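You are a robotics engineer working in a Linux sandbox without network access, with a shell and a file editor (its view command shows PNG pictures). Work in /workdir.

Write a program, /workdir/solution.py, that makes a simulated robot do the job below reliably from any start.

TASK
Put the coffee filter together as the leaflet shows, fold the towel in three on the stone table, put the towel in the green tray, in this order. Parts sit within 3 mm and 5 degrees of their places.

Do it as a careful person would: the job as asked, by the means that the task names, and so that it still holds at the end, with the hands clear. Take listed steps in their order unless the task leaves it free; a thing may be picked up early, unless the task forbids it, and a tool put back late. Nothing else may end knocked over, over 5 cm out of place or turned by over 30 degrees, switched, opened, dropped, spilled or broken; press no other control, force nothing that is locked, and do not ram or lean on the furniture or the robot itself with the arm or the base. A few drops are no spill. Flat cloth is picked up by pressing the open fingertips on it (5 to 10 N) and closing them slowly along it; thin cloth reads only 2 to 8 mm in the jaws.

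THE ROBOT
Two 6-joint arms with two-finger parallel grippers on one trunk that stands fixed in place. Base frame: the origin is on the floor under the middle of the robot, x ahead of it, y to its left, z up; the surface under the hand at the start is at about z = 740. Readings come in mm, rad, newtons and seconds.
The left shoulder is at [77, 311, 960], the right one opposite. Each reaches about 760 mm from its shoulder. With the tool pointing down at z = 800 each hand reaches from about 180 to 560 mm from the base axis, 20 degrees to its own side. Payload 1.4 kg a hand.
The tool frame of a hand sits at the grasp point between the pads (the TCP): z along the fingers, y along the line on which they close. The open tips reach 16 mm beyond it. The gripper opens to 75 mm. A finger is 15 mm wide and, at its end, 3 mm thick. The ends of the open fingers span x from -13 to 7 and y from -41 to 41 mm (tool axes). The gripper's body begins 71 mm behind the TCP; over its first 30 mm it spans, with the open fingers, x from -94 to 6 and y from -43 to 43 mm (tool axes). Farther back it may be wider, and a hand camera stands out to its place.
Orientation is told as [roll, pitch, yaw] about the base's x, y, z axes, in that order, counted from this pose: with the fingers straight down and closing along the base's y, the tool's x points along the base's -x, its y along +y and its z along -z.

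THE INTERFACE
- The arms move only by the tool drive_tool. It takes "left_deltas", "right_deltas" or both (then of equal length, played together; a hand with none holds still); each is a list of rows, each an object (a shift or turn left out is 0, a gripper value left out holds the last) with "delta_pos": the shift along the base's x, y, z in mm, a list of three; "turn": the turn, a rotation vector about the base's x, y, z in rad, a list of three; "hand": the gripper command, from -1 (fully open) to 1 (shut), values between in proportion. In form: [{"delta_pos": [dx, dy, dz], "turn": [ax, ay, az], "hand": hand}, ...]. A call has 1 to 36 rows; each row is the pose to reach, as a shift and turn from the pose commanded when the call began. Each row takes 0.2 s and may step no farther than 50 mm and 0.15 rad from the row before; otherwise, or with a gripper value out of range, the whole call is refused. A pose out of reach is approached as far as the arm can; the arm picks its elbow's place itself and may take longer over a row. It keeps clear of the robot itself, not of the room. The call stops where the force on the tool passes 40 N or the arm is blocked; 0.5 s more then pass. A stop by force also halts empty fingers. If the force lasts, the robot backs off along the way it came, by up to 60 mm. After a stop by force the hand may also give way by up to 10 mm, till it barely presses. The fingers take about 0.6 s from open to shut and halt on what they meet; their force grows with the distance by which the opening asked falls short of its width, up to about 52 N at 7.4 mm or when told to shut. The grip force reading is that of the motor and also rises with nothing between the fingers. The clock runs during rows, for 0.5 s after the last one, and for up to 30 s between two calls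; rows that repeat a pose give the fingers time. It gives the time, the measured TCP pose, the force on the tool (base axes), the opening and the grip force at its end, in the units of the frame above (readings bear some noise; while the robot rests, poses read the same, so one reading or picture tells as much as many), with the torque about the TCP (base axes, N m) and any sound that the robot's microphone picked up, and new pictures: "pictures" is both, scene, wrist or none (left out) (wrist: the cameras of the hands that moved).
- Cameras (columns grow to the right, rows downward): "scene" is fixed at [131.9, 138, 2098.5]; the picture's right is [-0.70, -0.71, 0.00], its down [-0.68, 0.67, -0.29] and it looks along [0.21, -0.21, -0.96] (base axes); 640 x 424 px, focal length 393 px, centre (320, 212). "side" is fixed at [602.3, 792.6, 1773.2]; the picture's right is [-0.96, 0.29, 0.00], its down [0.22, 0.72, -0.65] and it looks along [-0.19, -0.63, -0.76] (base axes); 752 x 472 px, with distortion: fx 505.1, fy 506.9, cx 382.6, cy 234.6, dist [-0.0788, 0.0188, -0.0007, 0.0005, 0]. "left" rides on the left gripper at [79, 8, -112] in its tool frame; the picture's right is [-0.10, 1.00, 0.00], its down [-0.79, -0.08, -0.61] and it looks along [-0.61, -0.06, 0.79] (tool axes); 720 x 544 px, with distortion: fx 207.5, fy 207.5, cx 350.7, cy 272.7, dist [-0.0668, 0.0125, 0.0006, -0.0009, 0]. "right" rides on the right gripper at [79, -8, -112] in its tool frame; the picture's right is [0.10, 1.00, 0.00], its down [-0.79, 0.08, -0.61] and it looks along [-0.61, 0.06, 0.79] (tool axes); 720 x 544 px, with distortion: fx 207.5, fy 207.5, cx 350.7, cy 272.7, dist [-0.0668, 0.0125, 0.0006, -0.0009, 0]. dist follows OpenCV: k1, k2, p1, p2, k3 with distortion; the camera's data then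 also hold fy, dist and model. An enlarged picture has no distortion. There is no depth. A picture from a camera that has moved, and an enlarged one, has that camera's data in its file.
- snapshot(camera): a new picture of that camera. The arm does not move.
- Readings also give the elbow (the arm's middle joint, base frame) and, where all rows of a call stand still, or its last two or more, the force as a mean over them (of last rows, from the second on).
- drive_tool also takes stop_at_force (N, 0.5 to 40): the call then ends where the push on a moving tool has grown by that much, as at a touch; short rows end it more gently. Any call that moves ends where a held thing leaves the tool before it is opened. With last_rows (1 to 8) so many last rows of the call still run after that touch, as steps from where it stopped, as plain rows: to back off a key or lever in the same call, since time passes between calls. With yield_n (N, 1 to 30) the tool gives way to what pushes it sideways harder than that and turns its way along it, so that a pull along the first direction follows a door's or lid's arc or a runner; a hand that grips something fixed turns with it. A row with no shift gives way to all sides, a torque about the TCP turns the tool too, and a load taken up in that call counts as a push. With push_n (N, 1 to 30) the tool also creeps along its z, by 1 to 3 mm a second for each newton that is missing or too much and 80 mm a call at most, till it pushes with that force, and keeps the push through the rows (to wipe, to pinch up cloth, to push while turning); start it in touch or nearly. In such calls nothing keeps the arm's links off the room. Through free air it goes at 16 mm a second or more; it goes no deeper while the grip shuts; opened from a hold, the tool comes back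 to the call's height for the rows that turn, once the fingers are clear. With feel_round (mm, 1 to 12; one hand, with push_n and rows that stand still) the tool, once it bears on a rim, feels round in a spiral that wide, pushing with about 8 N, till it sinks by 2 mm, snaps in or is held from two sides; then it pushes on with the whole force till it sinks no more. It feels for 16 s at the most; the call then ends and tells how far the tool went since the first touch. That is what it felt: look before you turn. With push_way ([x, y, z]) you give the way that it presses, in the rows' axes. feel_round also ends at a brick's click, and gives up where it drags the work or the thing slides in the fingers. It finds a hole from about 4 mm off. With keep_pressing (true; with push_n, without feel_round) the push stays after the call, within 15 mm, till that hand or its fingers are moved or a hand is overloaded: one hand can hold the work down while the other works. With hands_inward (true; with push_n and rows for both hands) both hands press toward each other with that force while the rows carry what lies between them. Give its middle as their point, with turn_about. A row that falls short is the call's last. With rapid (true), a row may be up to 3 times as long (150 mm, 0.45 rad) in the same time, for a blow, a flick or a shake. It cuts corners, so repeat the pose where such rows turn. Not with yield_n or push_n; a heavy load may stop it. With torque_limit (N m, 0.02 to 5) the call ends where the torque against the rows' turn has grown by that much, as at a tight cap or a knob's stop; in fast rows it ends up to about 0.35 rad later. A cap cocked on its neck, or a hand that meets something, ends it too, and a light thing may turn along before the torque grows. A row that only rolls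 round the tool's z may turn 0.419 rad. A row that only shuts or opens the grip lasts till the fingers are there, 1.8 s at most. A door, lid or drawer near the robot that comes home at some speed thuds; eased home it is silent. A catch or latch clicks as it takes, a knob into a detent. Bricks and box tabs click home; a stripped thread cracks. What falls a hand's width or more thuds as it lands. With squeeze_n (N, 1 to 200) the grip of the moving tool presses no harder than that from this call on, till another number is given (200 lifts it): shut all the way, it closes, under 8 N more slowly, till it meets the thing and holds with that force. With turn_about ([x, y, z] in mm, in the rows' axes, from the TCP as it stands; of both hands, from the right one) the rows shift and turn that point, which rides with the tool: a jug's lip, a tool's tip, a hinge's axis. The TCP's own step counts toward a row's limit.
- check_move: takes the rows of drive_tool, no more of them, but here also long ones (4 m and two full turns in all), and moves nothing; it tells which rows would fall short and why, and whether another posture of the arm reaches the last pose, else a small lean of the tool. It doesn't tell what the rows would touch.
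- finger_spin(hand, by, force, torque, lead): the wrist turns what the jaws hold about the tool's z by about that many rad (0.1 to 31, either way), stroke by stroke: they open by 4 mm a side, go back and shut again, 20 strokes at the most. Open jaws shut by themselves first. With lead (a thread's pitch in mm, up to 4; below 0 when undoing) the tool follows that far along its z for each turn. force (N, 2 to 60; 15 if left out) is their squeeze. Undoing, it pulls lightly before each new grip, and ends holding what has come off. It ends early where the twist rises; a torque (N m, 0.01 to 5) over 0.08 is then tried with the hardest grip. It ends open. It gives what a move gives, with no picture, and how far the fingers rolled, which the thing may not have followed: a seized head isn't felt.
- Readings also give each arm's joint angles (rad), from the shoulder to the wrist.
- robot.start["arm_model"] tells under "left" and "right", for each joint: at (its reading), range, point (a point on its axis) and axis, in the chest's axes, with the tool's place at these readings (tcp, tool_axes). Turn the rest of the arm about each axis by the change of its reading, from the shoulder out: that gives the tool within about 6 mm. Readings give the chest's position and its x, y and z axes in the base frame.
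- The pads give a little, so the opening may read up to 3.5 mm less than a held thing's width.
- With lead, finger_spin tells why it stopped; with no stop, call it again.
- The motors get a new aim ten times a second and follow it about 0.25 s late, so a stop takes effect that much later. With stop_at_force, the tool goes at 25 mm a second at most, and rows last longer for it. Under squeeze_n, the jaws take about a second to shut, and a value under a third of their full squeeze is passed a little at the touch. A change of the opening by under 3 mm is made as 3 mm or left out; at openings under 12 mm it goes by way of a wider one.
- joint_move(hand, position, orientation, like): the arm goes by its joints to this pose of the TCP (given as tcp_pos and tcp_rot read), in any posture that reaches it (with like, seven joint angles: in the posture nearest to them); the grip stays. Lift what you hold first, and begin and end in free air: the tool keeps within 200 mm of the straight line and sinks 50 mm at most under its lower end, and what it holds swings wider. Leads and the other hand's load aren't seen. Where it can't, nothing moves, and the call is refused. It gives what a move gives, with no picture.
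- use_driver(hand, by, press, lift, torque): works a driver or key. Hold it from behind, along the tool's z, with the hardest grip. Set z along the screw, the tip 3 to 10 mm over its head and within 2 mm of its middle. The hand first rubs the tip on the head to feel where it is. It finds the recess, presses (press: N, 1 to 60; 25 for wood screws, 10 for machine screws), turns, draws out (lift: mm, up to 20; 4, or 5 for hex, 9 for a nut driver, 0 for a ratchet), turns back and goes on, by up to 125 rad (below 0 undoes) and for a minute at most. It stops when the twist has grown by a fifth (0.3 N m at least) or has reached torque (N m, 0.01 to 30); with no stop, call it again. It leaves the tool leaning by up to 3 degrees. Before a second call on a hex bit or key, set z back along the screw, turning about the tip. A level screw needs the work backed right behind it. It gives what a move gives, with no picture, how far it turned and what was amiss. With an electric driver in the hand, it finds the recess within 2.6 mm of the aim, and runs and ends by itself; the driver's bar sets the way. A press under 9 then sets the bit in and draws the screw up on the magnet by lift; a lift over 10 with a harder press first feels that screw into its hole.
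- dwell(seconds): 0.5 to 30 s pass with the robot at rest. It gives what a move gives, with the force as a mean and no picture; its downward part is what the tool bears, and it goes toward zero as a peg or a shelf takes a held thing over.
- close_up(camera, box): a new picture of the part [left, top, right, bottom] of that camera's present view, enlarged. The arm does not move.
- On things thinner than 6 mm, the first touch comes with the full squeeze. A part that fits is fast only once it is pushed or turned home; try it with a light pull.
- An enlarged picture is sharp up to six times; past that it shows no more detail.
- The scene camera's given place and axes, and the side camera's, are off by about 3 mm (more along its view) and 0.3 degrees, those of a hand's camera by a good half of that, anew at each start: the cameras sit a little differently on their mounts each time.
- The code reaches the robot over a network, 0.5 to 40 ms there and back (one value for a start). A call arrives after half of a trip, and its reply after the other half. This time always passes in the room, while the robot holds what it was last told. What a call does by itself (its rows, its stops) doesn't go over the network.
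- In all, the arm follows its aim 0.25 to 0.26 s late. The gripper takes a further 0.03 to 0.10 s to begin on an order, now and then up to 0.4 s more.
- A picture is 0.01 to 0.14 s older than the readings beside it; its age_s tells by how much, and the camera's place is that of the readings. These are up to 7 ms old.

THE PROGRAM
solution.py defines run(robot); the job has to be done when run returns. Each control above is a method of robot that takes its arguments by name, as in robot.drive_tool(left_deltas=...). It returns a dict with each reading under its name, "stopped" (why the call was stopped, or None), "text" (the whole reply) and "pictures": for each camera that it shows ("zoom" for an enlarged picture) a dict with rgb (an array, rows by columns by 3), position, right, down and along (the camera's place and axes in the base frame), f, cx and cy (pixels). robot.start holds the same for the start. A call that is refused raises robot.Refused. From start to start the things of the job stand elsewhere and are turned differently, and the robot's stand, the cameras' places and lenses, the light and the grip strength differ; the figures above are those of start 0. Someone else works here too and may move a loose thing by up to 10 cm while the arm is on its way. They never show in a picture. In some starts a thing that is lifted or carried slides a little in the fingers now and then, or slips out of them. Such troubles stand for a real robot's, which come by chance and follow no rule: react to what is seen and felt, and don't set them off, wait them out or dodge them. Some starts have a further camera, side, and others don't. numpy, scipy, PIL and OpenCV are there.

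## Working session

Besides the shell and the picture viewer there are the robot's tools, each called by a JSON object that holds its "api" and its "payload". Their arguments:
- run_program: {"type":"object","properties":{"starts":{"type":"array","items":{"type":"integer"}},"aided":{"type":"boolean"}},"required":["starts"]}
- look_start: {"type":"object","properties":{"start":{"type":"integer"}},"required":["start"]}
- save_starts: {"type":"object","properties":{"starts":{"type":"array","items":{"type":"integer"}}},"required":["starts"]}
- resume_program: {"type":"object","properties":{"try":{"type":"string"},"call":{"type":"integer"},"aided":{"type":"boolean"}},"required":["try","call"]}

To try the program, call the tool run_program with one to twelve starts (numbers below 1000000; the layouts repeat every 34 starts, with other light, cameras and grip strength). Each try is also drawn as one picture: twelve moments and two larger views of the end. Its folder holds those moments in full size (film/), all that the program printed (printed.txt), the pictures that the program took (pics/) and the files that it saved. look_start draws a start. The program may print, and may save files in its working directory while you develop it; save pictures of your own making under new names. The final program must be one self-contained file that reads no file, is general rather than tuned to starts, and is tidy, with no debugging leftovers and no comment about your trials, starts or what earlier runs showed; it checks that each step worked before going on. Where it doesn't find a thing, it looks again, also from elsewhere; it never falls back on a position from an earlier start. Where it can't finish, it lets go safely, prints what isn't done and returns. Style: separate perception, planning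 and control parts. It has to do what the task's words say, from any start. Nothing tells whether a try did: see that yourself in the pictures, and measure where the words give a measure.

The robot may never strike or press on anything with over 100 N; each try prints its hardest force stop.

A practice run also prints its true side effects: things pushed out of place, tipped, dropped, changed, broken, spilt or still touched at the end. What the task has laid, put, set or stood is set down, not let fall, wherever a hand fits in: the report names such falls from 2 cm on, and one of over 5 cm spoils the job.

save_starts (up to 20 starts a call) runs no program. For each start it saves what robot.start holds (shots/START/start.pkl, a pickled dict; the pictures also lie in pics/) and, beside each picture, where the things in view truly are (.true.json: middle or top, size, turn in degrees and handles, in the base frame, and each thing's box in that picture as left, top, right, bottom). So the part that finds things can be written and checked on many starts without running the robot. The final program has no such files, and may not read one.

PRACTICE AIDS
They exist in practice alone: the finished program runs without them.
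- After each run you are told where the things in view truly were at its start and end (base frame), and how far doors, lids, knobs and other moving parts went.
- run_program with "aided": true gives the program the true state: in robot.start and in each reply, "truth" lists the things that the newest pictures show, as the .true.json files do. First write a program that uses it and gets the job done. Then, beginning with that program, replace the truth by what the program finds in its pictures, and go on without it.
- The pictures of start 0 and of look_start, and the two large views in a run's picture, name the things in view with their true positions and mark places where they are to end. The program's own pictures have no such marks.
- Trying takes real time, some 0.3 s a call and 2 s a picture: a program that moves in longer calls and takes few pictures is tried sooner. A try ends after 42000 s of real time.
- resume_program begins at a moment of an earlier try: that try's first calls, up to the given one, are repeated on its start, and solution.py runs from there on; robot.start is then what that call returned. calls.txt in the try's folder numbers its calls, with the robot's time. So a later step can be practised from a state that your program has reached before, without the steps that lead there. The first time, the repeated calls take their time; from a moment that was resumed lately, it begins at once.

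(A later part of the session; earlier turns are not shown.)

```bash
cd /workdir; ls runs | tail -12; grep -A30 ^EXC runs/026_start0/log.txt | head -60; tail -20 runs/026_start0/printed.txt
```

```text
025_start2
025_start3
025_start4
025_start7
026_start0
026_start1
026_start12
026_start17
026_start2
026_start26
026_start3
026_start7
EXC Traceback (most recent call last):
  File "solution.py", line 2407, in run
    try: _run(robot)
         ~~~~^^^^^^^
  File "solution.py", line 2398, in run
    B=begin(robot); F=FD['J']=FilterJob(B)
                              ~~~~~~~~~^^^
  File "solution.py", line 1679, in __init__
    self.planner = FilterPlanner(self.rig.arms, bench.slab("tray"), bench.slab("board"))
                   ~~~~~~~~~~~~~^^^^^^^^^^^^^^^^^^^^^^^^^^^^^^^^^^^^^^^^^^^^^^^^^^^^^^^^
  File "solution.py", line 900, in __init__
    self.arms, self.board, self.room = arms, board, Room(tray, board)
                                                    ~~~~^^^^^^^^^^^^^
TypeError: Room.__init__() missing 2 required positional arguments: 'board' and 'posts'
```

```bash
cd /workdir; wc -l src/*.py dev/*.py | tail -60
```

```text
    30 dev/cal1.py
    16 dev/cal2.py
    37 dev/cal3.py
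    20 dev/calv.py
    14 dev/calw.py
    16 dev/calx.py
    15 dev/cl0.py
    13 dev/cl1.py
    23 dev/common.py
    20 dev/e1.py
    20 dev/e10.py
    16 dev/e11.py
    22 dev/e12.py
     4 dev/e13.py
    32 dev/e14.py
     8 dev/e15.py
    46 dev/e16.py
     8 dev/e17.py
    14 dev/e18.py
    21 dev/e2.py
    29 dev/e3.py
    18 dev/e4.py
    14 dev/e5.py
    25 dev/e6.py
    43 dev/e7.py
    16 dev/e8.py
    17 dev/e9.py
     6 dev/ed.py
    41 dev/fl.py
    37 dev/harness.py
    52 dev/lib0.py
   118 dev/lib1.py
    40 dev/lib1b.py
    18 dev/mont.py
    15 dev/off.py
     9 dev/t1.py
    12 dev/t10.py
    11 dev/t11.py
    40 dev/t12.py
     3 dev/t13.py
    19 dev/t14.py
    18 dev/t15.py
    13 dev/t16.py
    17 dev/t17.py
    11 dev/t18.py
    13 dev/t19.py
    27 dev/t2.py
    10 dev/t3.py
     9 dev/t4.py
     7 dev/t5.py
     9 dev/t6.py
    13 dev/t7.py
    11 dev/t8.py
    22 dev/t9.py
    65 dev/tw.py
    10 dev/v1.py
    11 dev/v2.py
    10 dev/vis.py
     6 dev/z_wrap.py
  3570 total
```

```bash
cd /workdir; wc -l src/*.py; cat src/a_head.py src/b_geometry.py src/d_room.py
```

```text
    23 src/a_head.py
   276 src/b_geometry.py
   162 src/d_room.py
   105 src/dd_parts.py
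   177 src/e_towel.py
   111 src/f_plan.py
   123 src/fa_plan_filter.py
   237 src/fb_plan_towel.py
   279 src/g_control.py
    90 src/h_job.py
    79 src/k_cloth.py
   347 src/l_filter_job.py
   208 src/m_towel_job.py
  2217 total
"""Assemble the coffee filter, fold the towel in three and lay it in the green tray.

Lengths are in mm, angles in rad, and places in the robot's base frame.
"""
import copy
import itertools

import cv2
import numpy as np
from scipy import ndimage
from scipy.spatial.transform import Rotation

TABLE_Z = 740.0
BOARD_SIZE, BOARD_Z = (300.0, 130.0), TABLE_Z + 8
TRAY_SIZE, TRAY_RIM_Z, TRAY_FLOOR_Z = (340.0, 180.0), TABLE_Z + 22, TABLE_Z + 4
TOWEL_LENGTH, TOWEL_WIDTH = 380.0, 280.0
FULL_OPENING, FINGERTIP = 75.0, np.array([-3.0, 0.0, 16.0])
SIDES = ("left", "right")
UP = np.array([0.0, 0.0, 1.0])


class Failure(Exception):
    """A step could not be done."""


# ======================================================================== geometry

def unit(v):
    v = np.asarray(v, float)
    return v / max(np.linalg.norm(v), 1e-12)


def norm(v):
    return float(np.linalg.norm(v))


def by_worth(entry):
    return entry[0]


def rotation(vector):
    return cv2.Rodrigues(np.asarray(vector, float))[0]


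def rotvec(matrix):
    return Rotation.from_matrix(matrix).as_rotvec()


def turn_onto(a, b):
    """The least rotation that takes the direction a to the direction b."""
    return rotation(unit(np.cross(a, b)) * np.arctan2(norm(np.cross(a, b)), a @ b))


def attitude(roll=0.0, pitch=0.0, yaw=0.0):
    """Tool axes (columns) for angles counted from the fingers-down pose."""
    angles = np.stack(np.broadcast_arrays(roll, pitch, yaw), -1).astype(float)
    turns = Rotation.from_euler("xyz", angles.reshape(-1, 3)).as_matrix()
    return turns.reshape(angles.shape[:-1] + (3, 3)) * [-1.0, 1.0, -1.0]


def yaw_of(axes):
    return angle_of(axes[:2, 1]) - np.pi / 2


def heading(angle):
    return np.stack([np.cos(angle), np.sin(angle)], -1)


def angle_of(v):
    return np.arctan2(np.asarray(v)[..., 1], np.asarray(v)[..., 0])


def wrap(angle, period=2 * np.pi):
    return (angle + period / 2) % period - period / 2


def left_of(v):
    return np.asarray(v)[..., 1::-1] * [-1, 1]


def at(xy, z):
    xy = np.asarray(xy, float)
    return np.stack(np.broadcast_arrays(xy[..., 0], xy[..., 1], z), -1)


def fit(errors, x, mean, spread, scale, rounds=5):
    """Robust least squares: errors far beyond scale count little; x keeps near mean within spread."""
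    x, spread = np.array(x, float), np.asarray(spread, float)
    for _ in range(rounds):
        e = errors(x)
        jacobian = np.array([(errors(x + step) - e) / 1e-4 for step in 1e-4 * np.diag(spread)])
        weighted = jacobian / (scale ** 2 + e * e)
        x -= spread * np.linalg.solve(weighted @ jacobian.T + np.eye(len(x)), weighted @ e + (x - mean) / spread)
    return x


class Rect:
    """A rectangle on the table: middle, direction of the long side, length and width."""

    def __init__(self, middle, angle, length, width):
        self.middle, self.angle = np.array(middle, float), float(angle)
        self.length, self.width = float(length), float(width)
        self.along, self.across = heading(angle), left_of(heading(angle))

    def point(self, along, across):
        return self.middle + np.multiply.outer(along, self.along) + np.multiply.outer(across, self.across)

    def local(self, xy):
        return (np.asarray(xy)[..., :2] - self.middle) @ np.c_[self.along, self.across]

    def distance(self, xy):
        """Signed distance from the outline, negative inside."""
        d = np.abs(self.local(xy)) - [self.length / 2, self.width / 2]
        return np.linalg.norm(np.maximum(d, 0), axis=-1) + np.minimum(d.max(axis=-1), 0)

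    def corners(self):
        return np.array([self.point(a * self.length / 2, b * self.width / 2)
                         for a, b in ((-1, -1), (1, -1), (1, 1), (-1, 1))])


class View:
    """A picture with its camera. Pixel (0, 0) is the middle of the first pixel."""

    def __init__(self, picture):
        self.rgb = np.asarray(picture["rgb"])
        self.position = np.array(picture["position"], float)
        self.axes = Rotation.from_matrix(
            np.array([picture["right"], picture["down"], picture["along"]], float)).as_matrix()
        self.focal = np.array([picture["f"], picture.get("fy", picture["f"])], float)
        self.centre = np.array([picture["cx"], picture["cy"]], float) - 0.5
        self.dist = None if picture.get("dist") is None else np.array(picture["dist"], float)
        self.size = np.array(self.rgb.shape[1::-1])

    def moved(self, turn, shift):
        """The same picture with the camera carried along by x -> turn x + shift."""
        other = copy.copy(self)
        other.position, other.axes = turn @ self.position + shift, self.axes @ turn.T
        return other

    def project(self, points):
        q = (np.asarray(points, float) - self.position) @ self.axes.T
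        xy = q[..., :2] / np.maximum(q[..., 2:], 1e-3)
        if self.dist is not None:
            k1, k2, p1, p2, k3 = self.dist
            x, y = xy[..., 0], xy[..., 1]
            r2 = np.minimum(x * x + y * y, 9.0)
            k = 1 + r2 * (k1 + r2 * (k2 + r2 * k3))
            xy = np.stack([x * k + 2 * p1 * x * y + p2 * (r2 + 2 * x * x),
                           y * k + p1 * (r2 + 2 * y * y) + 2 * p2 * x * y], -1)
        return xy * self.focal + self.centre

    def sees(self, points, margin=0):
        u = self.project(points)
        ahead = (np.asarray(points, float) - self.position) @ self.axes[2] > 1
        return ahead & np.all((u >= margin) & (u <= self.size - 1 - margin), axis=-1)

    def pixels(self, points):
        """Where the points show; outside the picture for those that do not."""
        return np.where(self.sees(points)[..., None], self.project(points), -9)

    def rays(self, pixels):
        xy = (np.asarray(pixels, float) - self.centre) / self.focal
        if self.dist is not None:
            xy = cv2.undistortPointsIter(xy.reshape(-1, 1, 2), np.eye(3), self.dist, None, None,
                                         (cv2.TERM_CRITERIA_COUNT, 20, 0)).reshape(xy.shape)
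        d = np.concatenate([xy, np.ones_like(xy[..., :1])], -1) @ self.axes
        return d / np.linalg.norm(d, axis=-1, keepdims=True)

    def on_level(self, pixels, z):
        d = self.rays(pixels)
        return self.position + d * ((z - self.position[2]) / d[..., 2:])


def sample(image, pixels):
    """Bilinear values of an image at pixel positions given as an array of rows by columns by 2."""
    u = np.asarray(pixels, np.float32)
    return cv2.remap(image, u[..., 0], u[..., 1], cv2.INTER_LINEAR)


class Grid:
    """A map of a level patch of the room: rows run along x, columns along y."""

    def __init__(self, middle, half, step):
        self.step, self.count = step, int(2 * half / step) + 1
        self.origin = np.asarray(middle[:2], float) - half

    def world(self, cells):
        return self.origin + np.asarray(cells, float)[..., ::-1] * self.step

    def cells(self, xy):
        return ((np.asarray(xy, float)[..., :2] - self.origin) / self.step)[..., ::-1]

    def points(self):
        return self.world(np.stack(np.meshgrid(*[np.arange(self.count)] * 2), -1))

    def pixels(self, view, z):
        return view.pixels(at(self.points(), z))


class Kinematics:
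    """One arm's six working joints (swing, three hinges, wrist yaw, roll), from the robot's model."""

    JOINTS = [0, 1, 3, 4, 5, 6]

    def __init__(self, model, chest_position, chest_axes):
        origin, axes = np.array(chest_position, float), np.array(chest_axes, float)
        self.zero = np.array(model["at"], float)[self.JOINTS]
        self.limits = np.array(model["range"], float)[self.JOINTS]
        self.points = np.array(model["point"], float)[self.JOINTS] @ axes + origin
        self.axes = np.array([unit(a) for a in np.array(model["axis"], float)[self.JOINTS] @ axes])
        self.tcp = np.array(model["tcp"], float) @ axes + origin
        self.tool = Rotation.from_matrix((np.array(model["tool_axes"], float) @ axes).T).as_matrix()
        self.base = self.points[0, :2]
        wrist = self.points[5] + self.axes[5] * ((self.points[4] - self.points[5]) @ self.axes[5])
        self.wrist = (wrist - self.tcp) @ self.tool
        self.shoulder = np.array([norm(self.points[1, :2] - self.base), self.points[1, 2]])
        self.links = np.linalg.norm(np.diff(np.r_[self.points[1:4], [wrist]], axis=0), axis=1)
        self.shape_zero = self.shape(self.tcp, self.tool)
        self.straight_elbow = self.zero[2] - self.shape_zero[2]
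        self.signs = np.sign([wrap(self.shape(*self.forward(self.zero + step)) - self.shape_zero)[i]
                              for i, step in enumerate(0.05 * np.eye(6))])

    def chain(self, q):
        """Tool position and axes, and a point on and the direction of each joint's axis."""
        turn, shift, points, axes = np.eye(3), np.zeros(3), [], []
        for point, axis, angle in zip(self.points, self.axes, q - self.zero):
            points.append(turn @ point + shift)
            axes.append(turn @ axis)
            step = rotation(axis * angle)
            shift, turn = turn @ (point - step @ point) + shift, turn @ step
        return turn @ self.tcp + shift, turn @ self.tool, np.array(points), np.array(axes)

    def forward(self, q):
        return self.chain(q)[:2]

    def bearing(self, xy):
        return angle_of(np.asarray(xy)[..., :2] - self.base)

    def shape(self, position, axes):
        """The angles from link to link for tool poses, elbow up; not a number out of reach."""
        wrist = position + axes @ self.wrist
        swing = self.bearing(wrist)
        outward, fingers = at(heading(swing), 0), axes[..., 2]
        sideways = np.cross(UP, outward)
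        hand = np.arctan2(np.sum(fingers * outward, -1), fingers[..., 2])
        upper, fore, last = self.links
        out = np.linalg.norm(wrist[..., :2] - self.base, axis=-1) - last * np.sin(hand) - self.shoulder[0]
        up = wrist[..., 2] - last * np.cos(hand) - self.shoulder[1]
        cosine = (out ** 2 + up ** 2 - upper ** 2 - fore ** 2) / (2 * upper * fore)
        elbow = np.arccos(np.where(abs(cosine) < 1, cosine, np.nan))
        shoulder = np.arctan2(out, up) - np.arctan2(fore * np.sin(elbow), upper + fore * np.cos(elbow))
        pivot = np.cross(sideways, fingers)
        return np.stack([swing, shoulder, elbow, hand - shoulder - elbow,
                         np.arcsin(np.clip(np.sum(fingers * sideways, -1), -1, 1)),
                         np.arctan2(np.sum(axes[..., 1] * pivot, -1), np.sum(axes[..., 0] * pivot, -1))], -1)

    def forearm(self, position, axes):
        """Points along the forearm for tool poses."""
        swing, shoulder, elbow = np.moveaxis(self.shape(position, axes)[..., :3, None], -2, 0)
        along = self.links[1] * np.array([0.0, 0.25, 0.5, 0.75])
        out = self.shoulder[0] + self.links[0] * np.sin(shoulder) + along * np.sin(shoulder + elbow)
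        up = self.shoulder[1] + self.links[0] * np.cos(shoulder) + along * np.cos(shoulder + elbow)
        return at(self.base + out[..., None] * heading(swing), up)

    def inverse(self, position, axes):
        """Joint angles for tool poses, within the joints' ranges or not."""
        middle = self.limits.mean(axis=1)
        return middle + wrap(self.zero + self.signs * (self.shape(position, axes) - self.shape_zero) - middle)


class ArmErrors:
    """How an arm's true joint angles differ from those read: offsets, play and sag."""

    PLAY = np.radians([0.1, 0.1, 0.05, 0.12, 0.22, 0.2])
    COMPLIANCE = np.radians([0.0, 0.1, 0.05, 0.6, 0.6, 0.0]) / 100
    MEAN = np.r_[np.zeros(6), 1.0, 1.0]
    SPREAD = np.r_[np.radians([1.2, 1.2, 1.2, 3.5, 2.5, 4.0]), 0.7, 1.0]

    def __init__(self, kinematics, values=MEAN):
        self.kinematics, self.values = kinematics, np.array(values)

    def shift(self, q, lean):
        """True minus read angles; lean is the way (-1 to 1) that each motor last pulled."""
        position, axes, points, joint_axes = self.kinematics.chain(q)
        arms = position + axes @ [-35, 0, -95] - points
        moment = arms[:, 0] * joint_axes[:, 1] - arms[:, 1] * joint_axes[:, 0] - [0, 350, 220, 0, 0, 0]
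        return self.values[:6] - self.values[6] * self.PLAY * lean + self.values[7] * self.COMPLIANCE * moment

    def correct(self, view, q, lean):
        """A hand camera's view, moved from where it was read to where it truly is."""
        p0, r0 = self.kinematics.forward(q)
        p1, r1 = self.kinematics.forward(q + self.shift(q, lean))
        return view.moved(r1 @ r0.T, p1 - r1 @ r0.T @ p0)


def correct_scene(view, error):
    """The scene camera's view, shifted by error[:3] and turned by error[3:]."""
    turn = rotation(error[3:])
    return view.moved(turn, view.position + error[:3] - turn @ view.position)


# ======================================================================== perception: the room

def soft(x):
    """0 below -0.5, 1 above 0.5 and a ramp between."""
    return np.clip(x + 0.5, 0, 1)


def disc(radius):
    return cv2.getStructuringElement(cv2.MORPH_ELLIPSE, (2 * int(radius) + 1,) * 2)


def blobs(mask):
    """The connected parts of a mask, the largest first."""
    count, labels, stats, _ = cv2.connectedComponentsWithStats(mask.astype(np.uint8))
    return [labels == i for i in sorted(range(1, count), key=lambda i: -stats[i, cv2.CC_STAT_AREA])[:12]]


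def table_colour(view):
    """The colour of the bare table in a picture: that of the brighter half of the work area."""
    grid = Grid((430, -100), 260, 12)
    pixels = grid.pixels(view, TABLE_Z)
    colours = sample(cv2.GaussianBlur(view.rgb, (0, 0), 1.5), pixels)[pixels[..., 0] >= 0].astype(float) + 1
    if len(colours) < 20:
        colours = view.rgb[::8, ::8].reshape(-1, 3).astype(float) + 1
    return np.median(colours[colours[:, 1] >= np.median(colours[:, 1])], axis=0)


class Colours:
    """What each pixel looks like, judged against the table's colour."""

    def __init__(self, view, table=None, blur=0.8):
        table = table_colour(view) if table is None else table
        self.relative = cv2.GaussianBlur(view.rgb.astype(np.float32), (0, 0), blur) / table.astype(np.float32)
        log = np.log(self.relative + 0.03)
        self.red, self.blue, self.light = log[..., 0] - log[..., 1], log[..., 2] - log[..., 1], log[..., 1]
        self.table = (soft((0.10 - abs(self.red)) / 0.08) * soft((0.13 - abs(self.blue)) / 0.08)
                      * soft((self.light + 0.8) / 0.3))
        self.tray = soft((-self.red - 0.25) / 0.4)
        self.board = soft((self.red - 0.12) / 0.16) * soft((-self.light - 0.15) / 0.3)


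SLABS = {"tray": (TRAY_SIZE, TRAY_RIM_Z, 25.0), "board": (BOARD_SIZE, BOARD_Z, 8.0)}


def slab_outline(name, place, eye):
    """Points on the straight edges that bound the tray or the board as seen from eye.

    Gives them in the slab's own frame, with the edges' outward normals.
    """
    (length, width), top, corner = SLABS[name]
    eye = Rect(place[:2], place[2], length, width).local(eye)
    points, normals = [], []
    for normal, reach, span in (((1, 0), length, width), ((-1, 0), length, width),
                                ((0, 1), width, length), ((0, -1), width, length)):
        normal = np.array(normal, float)
        z = TABLE_Z + 0.5 if eye @ normal > reach / 2 else top - 0.5
        for s in np.arange(corner - span / 2, span / 2 - corner, 8.0):
            points.append(at(normal * reach / 2 + left_of(normal) * s, z))
            normals.append(at(normal, 0))
    return np.array(points), np.array(normals)


def placed(points, place):
    return points @ rotation([0, 0, place[2]]).T + at(place, 0)


def match_outline(view, colours, name, place, search):
    """Where a slab's edges show near their expected places: own points, pixels, pixel normals."""
    own, normals = slab_outline(name, place, view.position)
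    points = placed(own, place)
    seen = view.sees(points, 6) & (abs(np.linalg.norm(view.project(points) - view.centre, axis=1))
                                   < 1.7 * view.focal[0])
    own, normals, points = own[seen], normals[seen], points[seen]
    if not len(own):
        return own, np.zeros((0, 2)), np.zeros((0, 2))
    pixels = view.project(points)
    along = view.project(placed(own + np.cross(UP, normals), place)) - pixels
    across = np.c_[-along[:, 1], along[:, 0]] / np.linalg.norm(along, axis=1, keepdims=True)
    across *= np.sign(np.sum((view.project(placed(own + normals, place)) - pixels) * across, 1))[:, None]
    span, offsets = 10, np.arange(-search - 5, search + 5.1, 0.5)
    lines = pixels[:, None] + across[:, None] * offsets[None, :, None]
    slab = np.cumsum(sample(getattr(colours, name), lines), 1) / span
    table = np.cumsum(sample(colours.table, lines), 1) / span
    score = ((2 * slab[:, span:-span] - slab[:, :-2 * span] - slab[:, 2 * span:])
             * (table[:, 2 * span:] - table[:, span:-span] > 0.25))
    good, best = score.max(1) > 0.4, score.argmax(1) + span
    tint = sample(colours.relative[..., 0] - colours.relative[..., 1], lines) * (1 if name == "board" else -1)
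    near = best[:, None] + np.arange(-5, 6)
    drop = np.maximum(-np.take_along_axis(np.diff(tint, axis=1), near, 1), 0) ** 2 + 1e-9
    shift = np.sum(drop * (offsets[near] + 0.25), 1) / drop.sum(1)
    return own[good], (pixels + across * shift[:, None])[good], across[good]


def outline_error(view, place, match):
    own, pixels, across = match
    return np.sum((view.project(placed(own, place)) - pixels) * across, 1)


def find_slab(view, name):
    """The place (x, y, direction) of the tray or the board in a picture from above, or None."""
    (length, width), top, _ = SLABS[name]
    colours, grid = Colours(view), Grid((430, -100), 560, 5)
    pixels = grid.pixels(view, top)
    slab, table = sample(getattr(colours, name), pixels), sample(colours.table, pixels)
    reach = int(length / 2 + 50) // grid.step
    local = np.stack(np.meshgrid(*[np.arange(-reach, reach + 1)] * 2), -1)[..., ::-1] * grid.step
    best, place = 0.0, None
    for angle in np.radians(np.arange(-90, 90, 4)):
        distance = Rect((0, 0), angle, length, width).distance(local)
        inside, around = (distance < 0).astype(np.float32), ((distance > 4) & (distance < 30)).astype(np.float32)
        score = (cv2.filter2D(slab - 0.5 * table, -1, inside / inside.sum(), borderType=cv2.BORDER_CONSTANT)
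                 + cv2.filter2D(0.5 * table - slab, -1, around / around.sum(), borderType=cv2.BORDER_CONSTANT))
        _, value, _, cell = cv2.minMaxLoc(score)
        if value > best:
            best, place = value, np.r_[grid.world(cell), angle]
    if best < 0.45:
        return None
    for search in (8, 4, 3):
        match = match_outline(view, colours, name, place, search)
        if len(match[0]) < 20:
            return None
        place = fit(lambda x: outline_error(view, x, match), place, place, [10, 10, 0.1], 1.0)
    return place


def calibrate(kinematics, scene_views, hand_shots, places):
    """Both arms' errors and the scene camera's error, from views of the tray and the board.

    hand_shots are (view, side, joint readings, lean); places are the slabs' rough places.
    Also gives the slabs' places and the misfit of each camera's edge points.
    """
    names = list(places)
    cameras = ["scene"] * len(scene_views) + [side for _, side, _, _ in hand_shots]
    colours = [Colours(view) for view in scene_views + [shot[0] for shot in hand_shots]]
    mean = np.r_[ArmErrors.MEAN, ArmErrors.MEAN, np.zeros(9), np.concatenate([places[name] for name in names])]
    spread = np.r_[ArmErrors.SPREAD, ArmErrors.SPREAD, 3, 3, 5, [0.005] * 3, [0.5] * 3, [30, 30, 0.1] * len(names)]

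    def unpack(x):
        arms = {side: ArmErrors(kinematics[side], x[8 * i:8 * i + 8]) for i, side in enumerate(SIDES)}
        views = ([correct_scene(view, x[16:22]) for view in scene_views]
                 + [arms[side].correct(view, q, lean) for view, side, q, lean in hand_shots])
        return arms, views, dict(zip(names, x[25:].reshape(-1, 3)))

    def errors(x):
        _, views, slabs = unpack(x)
        edge_bias = dict(zip(SIDES + ("scene",), x[22:25]))
        return [np.concatenate([outline_error(view, slabs[name], match[name]) for name in names]) - edge_bias[camera]
                for view, match, camera in zip(views, matches, cameras)]

    x = mean
    for search, scale in ((40, 16.0), (25, 8.0), (12, 4.0), (6, 2.5), (4, 2.0)):
        _, views, slabs = unpack(x)
        matches = [{name: match_outline(view, tint, name, slabs[name], 5 if camera == "scene" else search)
                    for name in names} for view, tint, camera in zip(views, colours, cameras)]
        weights = [3.0 if camera == "scene" else 1.0 for camera in cameras]
        x = fit(lambda x: np.concatenate([w * e for w, e in zip(weights, errors(x))]), x, mean, spread / 2, scale, 3)
    misfit = {camera: np.abs(np.concatenate([e for e, c in zip(errors(x), cameras) if c == camera]))
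              for camera in set(cameras)}
    arms, _, slabs = unpack(x)
    return arms, x[16:22], slabs, misfit
```

```bash
cd /workdir; cat src/e_towel.py src/f_plan.py
```

```text
# ======================================================================== perception: the towel

STRIPE_INSET = 21.5


def towel_pattern(a, b):
    """The towel's redness a mm in from a long edge and b mm in from a short one."""
    lines = np.maximum(soft((4 - abs(wrap(a - 20, 40))) / 4), soft((4 - abs(wrap(b - 52, 40))) / 4) * (b > 30))
    stripe = soft((7.5 - abs(b - STRIPE_INSET)) / 4)
    return np.maximum(0.52 * lines, stripe) * soft(a / 4) * soft(b / 4)


def redness(view, points, table=None):
    """How red the picture is at a map of points 1.5 mm apart, with broad red faces such as wood left out."""
    colours = Colours(view, table, 1.0)
    red = sample((colours.red + 0.4 * colours.blue) * soft((colours.relative[..., 0] - 0.25) / 0.15),
                 view.pixels(points))
    wood = cv2.dilate(cv2.morphologyEx((red > 0.14).astype(np.uint8), cv2.MORPH_OPEN, disc(15)), disc(4))
    return np.where(wood, 0, red).astype(np.float32)


def towel_mask(red):
    """The patch of a redness map that the towel's lines cover."""
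    lines = cv2.morphologyEx((red > 0.3).astype(np.uint8), cv2.MORPH_OPEN, np.ones((2, 2), np.uint8))
    closed = cv2.morphologyEx(np.pad(lines, 25), cv2.MORPH_CLOSE, disc(19))[25:-25, 25:-25]
    return ndimage.binary_fill_holes(max(blobs(closed) + [closed < 0], key=lambda blob: red[blob].sum()))


def hang_length(view, tip, table):
    """How far the towel hangs below the fingertips, in a picture from the side."""
    aside, drop = np.meshgrid(np.arange(-120, 121, 1.5), np.arange(0, 500, 1.5))
    points = at(tip[:2] + aside[..., None] * left_of(unit((tip - view.position)[:2])), tip[2] - drop)
    return float(drop[towel_mask(redness(view, points, table))].max(initial=0))


def steps_from(mask, cell):
    """For each cell of a mask, the length in cells of the way to it from one of them."""
    steps, reached = np.zeros(mask.shape), np.zeros(mask.shape, np.uint8)
    reached[cell] = 1
    kernels = [cv2.getStructuringElement(shape, (3, 3)) for shape in (cv2.MORPH_CROSS, cv2.MORPH_RECT)]
    for count in itertools.count(1):
        grown = cv2.dilate(reached, kernels[count % 2]) & mask
        if np.array_equal(grown, reached):
            return steps
        steps[grown > reached], reached = count, grown


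class Edge:
    """A place on the towel's outline or at the end of a stripe, with the way out of the cloth there."""

    def __init__(self, point, outward, corner=0.0, body=None, stripe=None):
        self.point, self.outward = np.array(point, float), unit(outward)
        self.corner, self.body, self.stripe = corner, body, stripe
        self.bare, self.partner, self.breadth = 1.0, None, 40.0

    @property
    def flat(self):
        """Whether this is a corner of the towel that lies flat."""
        return self.corner > 0.58


class Cloth:
    """The towel as a picture shows it, mapped onto the table."""

    def __init__(self, view, middle, half, ignore, table=None):
        self.grid = Grid(middle, half, 1.5)
        self.red = redness(view, at(self.grid.points(), TABLE_Z + 2), table) * ~ignore(self.grid.points())
        self.mask = towel_mask(self.red)
        self.area = self.mask.sum() * self.grid.step ** 2
        self.points = self.grid.points()[self.mask]
        self.ends, self.tips = [], []
        if self.area > 3000:
            self.middle = self.points.mean(axis=0)
            self.ends = self.stripe_ends()
            for edge in self.ends:
                beyond = edge.point + np.outer([10, 16, 22], edge.outward)
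                edge.bare = 1 - float(self.values(self.mask, beyond).mean())
            self.tips = self.outline_tips()

    def hems(self):
        """The short edges that show whole with both corners flat, each as its left and right corner.

        Left and right are as seen from the cloth's side.
        """
        return [(a, a.partner) for a in self.ends
                if a.flat and a.partner.flat and abs(a.stripe - TOWEL_WIDTH) < 22
                and a.body @ left_of(a.outward) > 0 > a.partner.body @ left_of(a.partner.outward)]

    def has_first_fold(self, hem):
        return True

    def is_folded(self):
        return True

    def box(self):
        """The smallest rectangle round the towel."""
        middle, size, angle = cv2.minAreaRect(self.points.astype(np.float32))
        return Rect(middle, np.radians(angle) + np.pi / 2 * (size[1] > size[0]), max(size), min(size))

    def values(self, image, xy):
        xy = np.asarray(xy, float)
        return sample(image.astype(np.float32), self.grid.cells(xy.reshape(-1, xy.shape[-2], 2))).reshape(xy.shape[:-1])

    def stripes(self):
        """The middle line of each visible piece of the dark stripes."""
        dark = cv2.morphologyEx((self.mask & (self.red > 0.76)).astype(np.uint8), cv2.MORPH_OPEN, disc(1))
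        for piece in blobs(dark):
            window = ndimage.find_objects(piece.astype(int))[0]
            mask, xy = piece[window].astype(np.uint8), self.grid.points()[window]
            if mask.sum() * self.grid.step ** 2 < 220:
                break
            steps = steps_from(mask, tuple(np.argwhere(mask)[0]))
            steps = steps_from(mask, np.unravel_index(steps.argmax(), steps.shape)) // 4
            line = np.array([xy[(steps == k) & (mask > 0)].mean(axis=0) for k in range(int(steps.max()) + 1)])
            if len(line) >= 6:
                yield line[2:-2]
            else:
                middle = xy[mask > 0].mean(axis=0)
                yield middle + np.outer([-1, 1], np.linalg.svd(xy[mask > 0] - middle, full_matrices=False)[2][0])

    def stripe_ends(self):
        ends = []
        for line in self.stripes():
            pair = []
            for path in (line, line[::-1]):
                outward = unit(path[0] - path[min(5, len(path) - 1)])
                ray = path[0] + np.outer(np.arange(0, 30, 0.5), outward)
                pair.append(self.corner_at(ray[np.argmax(self.values(self.red, ray) < 0.55)], outward))
            way = np.r_[[pair[0].point], line[1:-1:2], [pair[1].point]]
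            pair[0].stripe = pair[1].stripe = float(np.linalg.norm(np.diff(way, axis=0), axis=1).sum())
            pair[0].partner, pair[1].partner = pair[::-1]
            ends += pair
        return ends

    def corner_at(self, point, outward):
        """A stripe's end, with how well the pattern there fits that of a corner of the towel."""
        a, b = (v.ravel() for v in np.meshgrid(np.arange(3.0, 70, 2), np.r_[3:11:2, 33:66:2]))
        pattern = towel_pattern(a, b)
        pattern = unit(pattern - pattern.mean())
        poses = list(itertools.product((1, -1), np.arange(-0.2, 0.21, 0.05), (-4, -2, 0, 2, 4), (-2, 0, 2)))
        hand, turn, inward, aside = np.array(poses, float).T[..., None]
        out = heading(angle_of(outward) + turn)
        xy = point - out * (a + inward)[..., None] + left_of(out) * (hand * (b - STRIPE_INSET + aside))[..., None]
        red = np.minimum(self.values(self.red, xy), 0.6)
        red -= red.mean(axis=1, keepdims=True)
        scores = red @ pattern / (np.linalg.norm(red, axis=1) + 0.2)
        best = scores.argmax()
        return Edge(point, outward, float(scores[best]), left_of(outward) * hand[best, 0])

    def tip(self, direction, among=None):
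        """The place that stands out farthest this way: a flat corner if one lies there."""
        points = self.points if among is None else self.points[among]
        point = points[np.argmax(points @ direction)]
        corners = [edge for edge in self.ends if edge.flat and edge.bare > 0.5 and norm(edge.point - point) < 42]
        if corners:
            return max(corners, key=lambda edge: edge.corner)
        near = self.points[np.linalg.norm(self.points - point, axis=1) < 45]
        edge = Edge(point, point - near.mean(axis=0))
        edge.breadth = len(near) * self.grid.step ** 2 / 45
        return edge

    def outline_tips(self):
        """The places that stand out farthest, all round."""
        tips = []
        for tip in map(self.tip, heading(np.arange(16) * np.pi / 8)):
            if all(norm(tip.point - other.point) > 35 for other in tips):
                tips.append(tip)
        return tips


def hem_frame(hem):
    """A frame in the middle of a short edge that points out of the cloth."""
    left, right = (edge.point for edge in hem)
    outward = -left_of(unit(left - right))
    return Rect((left + right) / 2 + STRIPE_INSET * outward, angle_of(outward), 0, 0)


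# ======================================================================== planning: ways for the hands

CAMERA = np.array([79.0, 0.0, -112.0])
HAND_BALLS = np.array([(-3, 0, 5), (-25, 0, -30), (-42, 0, -114), CAMERA, (-44, 0, -150), (-44, 0, -200),
                       (-44, 0, -240)], float)
BALL_RADII = np.array([30, 35, 65, 28, 42, 45, 45, 40, 40, 40, 40], float)
TRAVEL_Z = 935.0


def arm_balls(arm, position, axes):
    """The middles of the balls that cover the hand, its camera and the forearm."""
    hand = position[..., None, :] + np.swapaxes(axes @ HAND_BALLS.T, -1, -2)
    return np.concatenate([hand, arm.kinematics.forearm(position, axes)], axis=-2)


def outside(*excesses):
    """The distance from a box, given by how far a point lies beyond each of its faces."""
    excess = np.array(np.broadcast_arrays(*excesses))
    return np.linalg.norm(np.maximum(excess, 0), axis=0) + np.minimum(excess.max(axis=0), 0)


def table_frame(tray, board):
    """The part of the table that may be used. The tray and the board stand side by side along its front edge."""
    frame = Rect((tray.middle + board.middle) / 2, angle_of(board.middle - tray.middle) - np.pi / 2, 0, 0)
    return Rect(frame.point(65, 0), frame.angle, 500, norm(board.middle - tray.middle) + 500)


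class Room:
    """The space on and over the table. Posts are what stands up from it: x, y, radius and top."""

    def __init__(self, table, tray, board, posts):
        self.table, self.tray, self.board, self.posts = table, tray, board, list(posts)

    def floor_space(self, xy):
        """How far points on the table are from its bounds and from all that stands on it."""
        return np.min([-self.table.distance(xy), self.tray.distance(xy), self.board.distance(xy),
                       self.post_space(xy)], axis=0)

    def post_space(self, xy):
        return np.min([np.linalg.norm(xy[..., :2] - post[:2], axis=-1) - post[2] for post in self.posts], axis=0)

    def ball_space(self, arm, balls):
        """The least gap between an arm's balls and the table, leaflet, walls, own stand and posts."""
        x, y, z = np.moveaxis(balls, -1, 0)
        along, across = np.moveaxis(self.table.local(balls), -1, 0)
        gaps = [z - TABLE_Z + 1000 * (np.arange(len(BALL_RADII)) < 2), 470 - along, outside(265 - along, z - 1020),
                across + self.table.width / 2 + 15, outside(x - 150, abs(y) - 420, z - 850)]
        for px, py, radius, top in self.posts + [(*arm.kinematics.base, 62.0, 1000.0)]:
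            gaps.append(outside(np.hypot(x - px, y - py) - radius, z - top))
        return np.min(np.min(gaps, axis=0) - BALL_RADII, axis=-1)


def stance(xy, z, yaw, roll=0.0):
    """Where the fingertips are, and how the hand is turned and rolled; its tilt is left to the planner."""
    return np.array([xy[0], xy[1], z, yaw, roll], float)


class Route:
    """Tool poses that take the fingertips of one or both hands, in step, through their stances.

    lack is the most by which a pose falls short of room or reach. With an endless step only the
    stances themselves are judged.
    """

    TILTS = np.arange(-0.5, 1.31, 0.05)
    MARGIN = 14.0

    def __init__(self, room, arms, ways, step=45.0, best_tilt=0.1):
        self.room, self.arms, self.best_tilt = room, arms, best_tilt
        rows, first_tilts = {}, {}
        for side in ways:
            position, axes = arms[side].aim
            roll, pitch, yaw = Rotation.from_matrix(axes * [-1, 1, -1]).as_euler("xyz")
            rows[side], first_tilts[side] = [np.r_[position + axes @ FINGERTIP, yaw, roll]], -pitch
        for goals, size in zip(zip(*ways.values()), np.broadcast_to(step, len(next(iter(ways.values()))))):
            moves = [goal - rows[side][-1] for side, goal in zip(ways, goals)]
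            count = int(np.ceil(max(max(norm(move[:3]) / size, 375 * norm(move[3:]) / size, 0.5) for move in moves)))
            for side, move in zip(ways, moves):
                rows[side] += [rows[side][-1] + move * (i + 1) / count for i in range(count)]
        self.poses, self.tilts, self.lack = {}, {}, 0.0
        for side in ways:
            self.choose_tilts(side, np.array(rows[side][1:]), first_tilts[side], 1000 / np.max(step))
        left, right = (arm_balls(arms[side], *self.poses.get(side, arms[side].aim)) for side in SIDES)
        gaps = np.linalg.norm(left[..., None, :] - right[..., None, :, :], axis=-1) - BALL_RADII - BALL_RADII[:, None]
        self.arm_gap = np.nanmin(gaps)
        self.lack = max(self.lack, self.MARGIN + 3 - self.arm_gap)

    def choose_tilts(self, side, stances, first, stiffness):
        """The smoothest outward tilts near the best one with which the arm reaches the stances and keeps clear."""
        arm = self.arms[side]
        axes = attitude(stances[:, 4:], -self.TILTS, stances[:, 3:4])
        positions = stances[:, None, :3] - axes @ FINGERTIP
        lack = np.nan_to_num(np.maximum(self.MARGIN - self.room.ball_space(arm, arm_balls(arm, positions, axes)), 0))
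        lack += 3.0 * ~arm.reaches(positions, axes) + 100.0 * ~arm.reaches(positions, axes, 0.0)
        change = stiffness * (self.TILTS[:, None] - self.TILTS) ** 2
        total, links = stiffness * (self.TILTS - first) ** 2, []
        for cost in 10 * lack + abs(self.TILTS - self.best_tilt):
            links.append(np.argmin(total + change, axis=1))
            total = np.min(total + change, axis=1) + cost
        chosen = [int(total.argmin())]
        for link in links[:0:-1]:
            chosen.insert(0, link[chosen[0]])
        index = np.arange(len(stances)), np.array(chosen)
        self.poses[side], self.tilts[side] = (positions[index], axes[index]), self.TILTS[chosen]
        self.lack = max(self.lack, float(lack[index].max()))

    def paths(self, openings=None):
        return {side: [(p, r, openings and openings[side]) for p, r in zip(*poses)]
                for side, poses in self.poses.items()}
```

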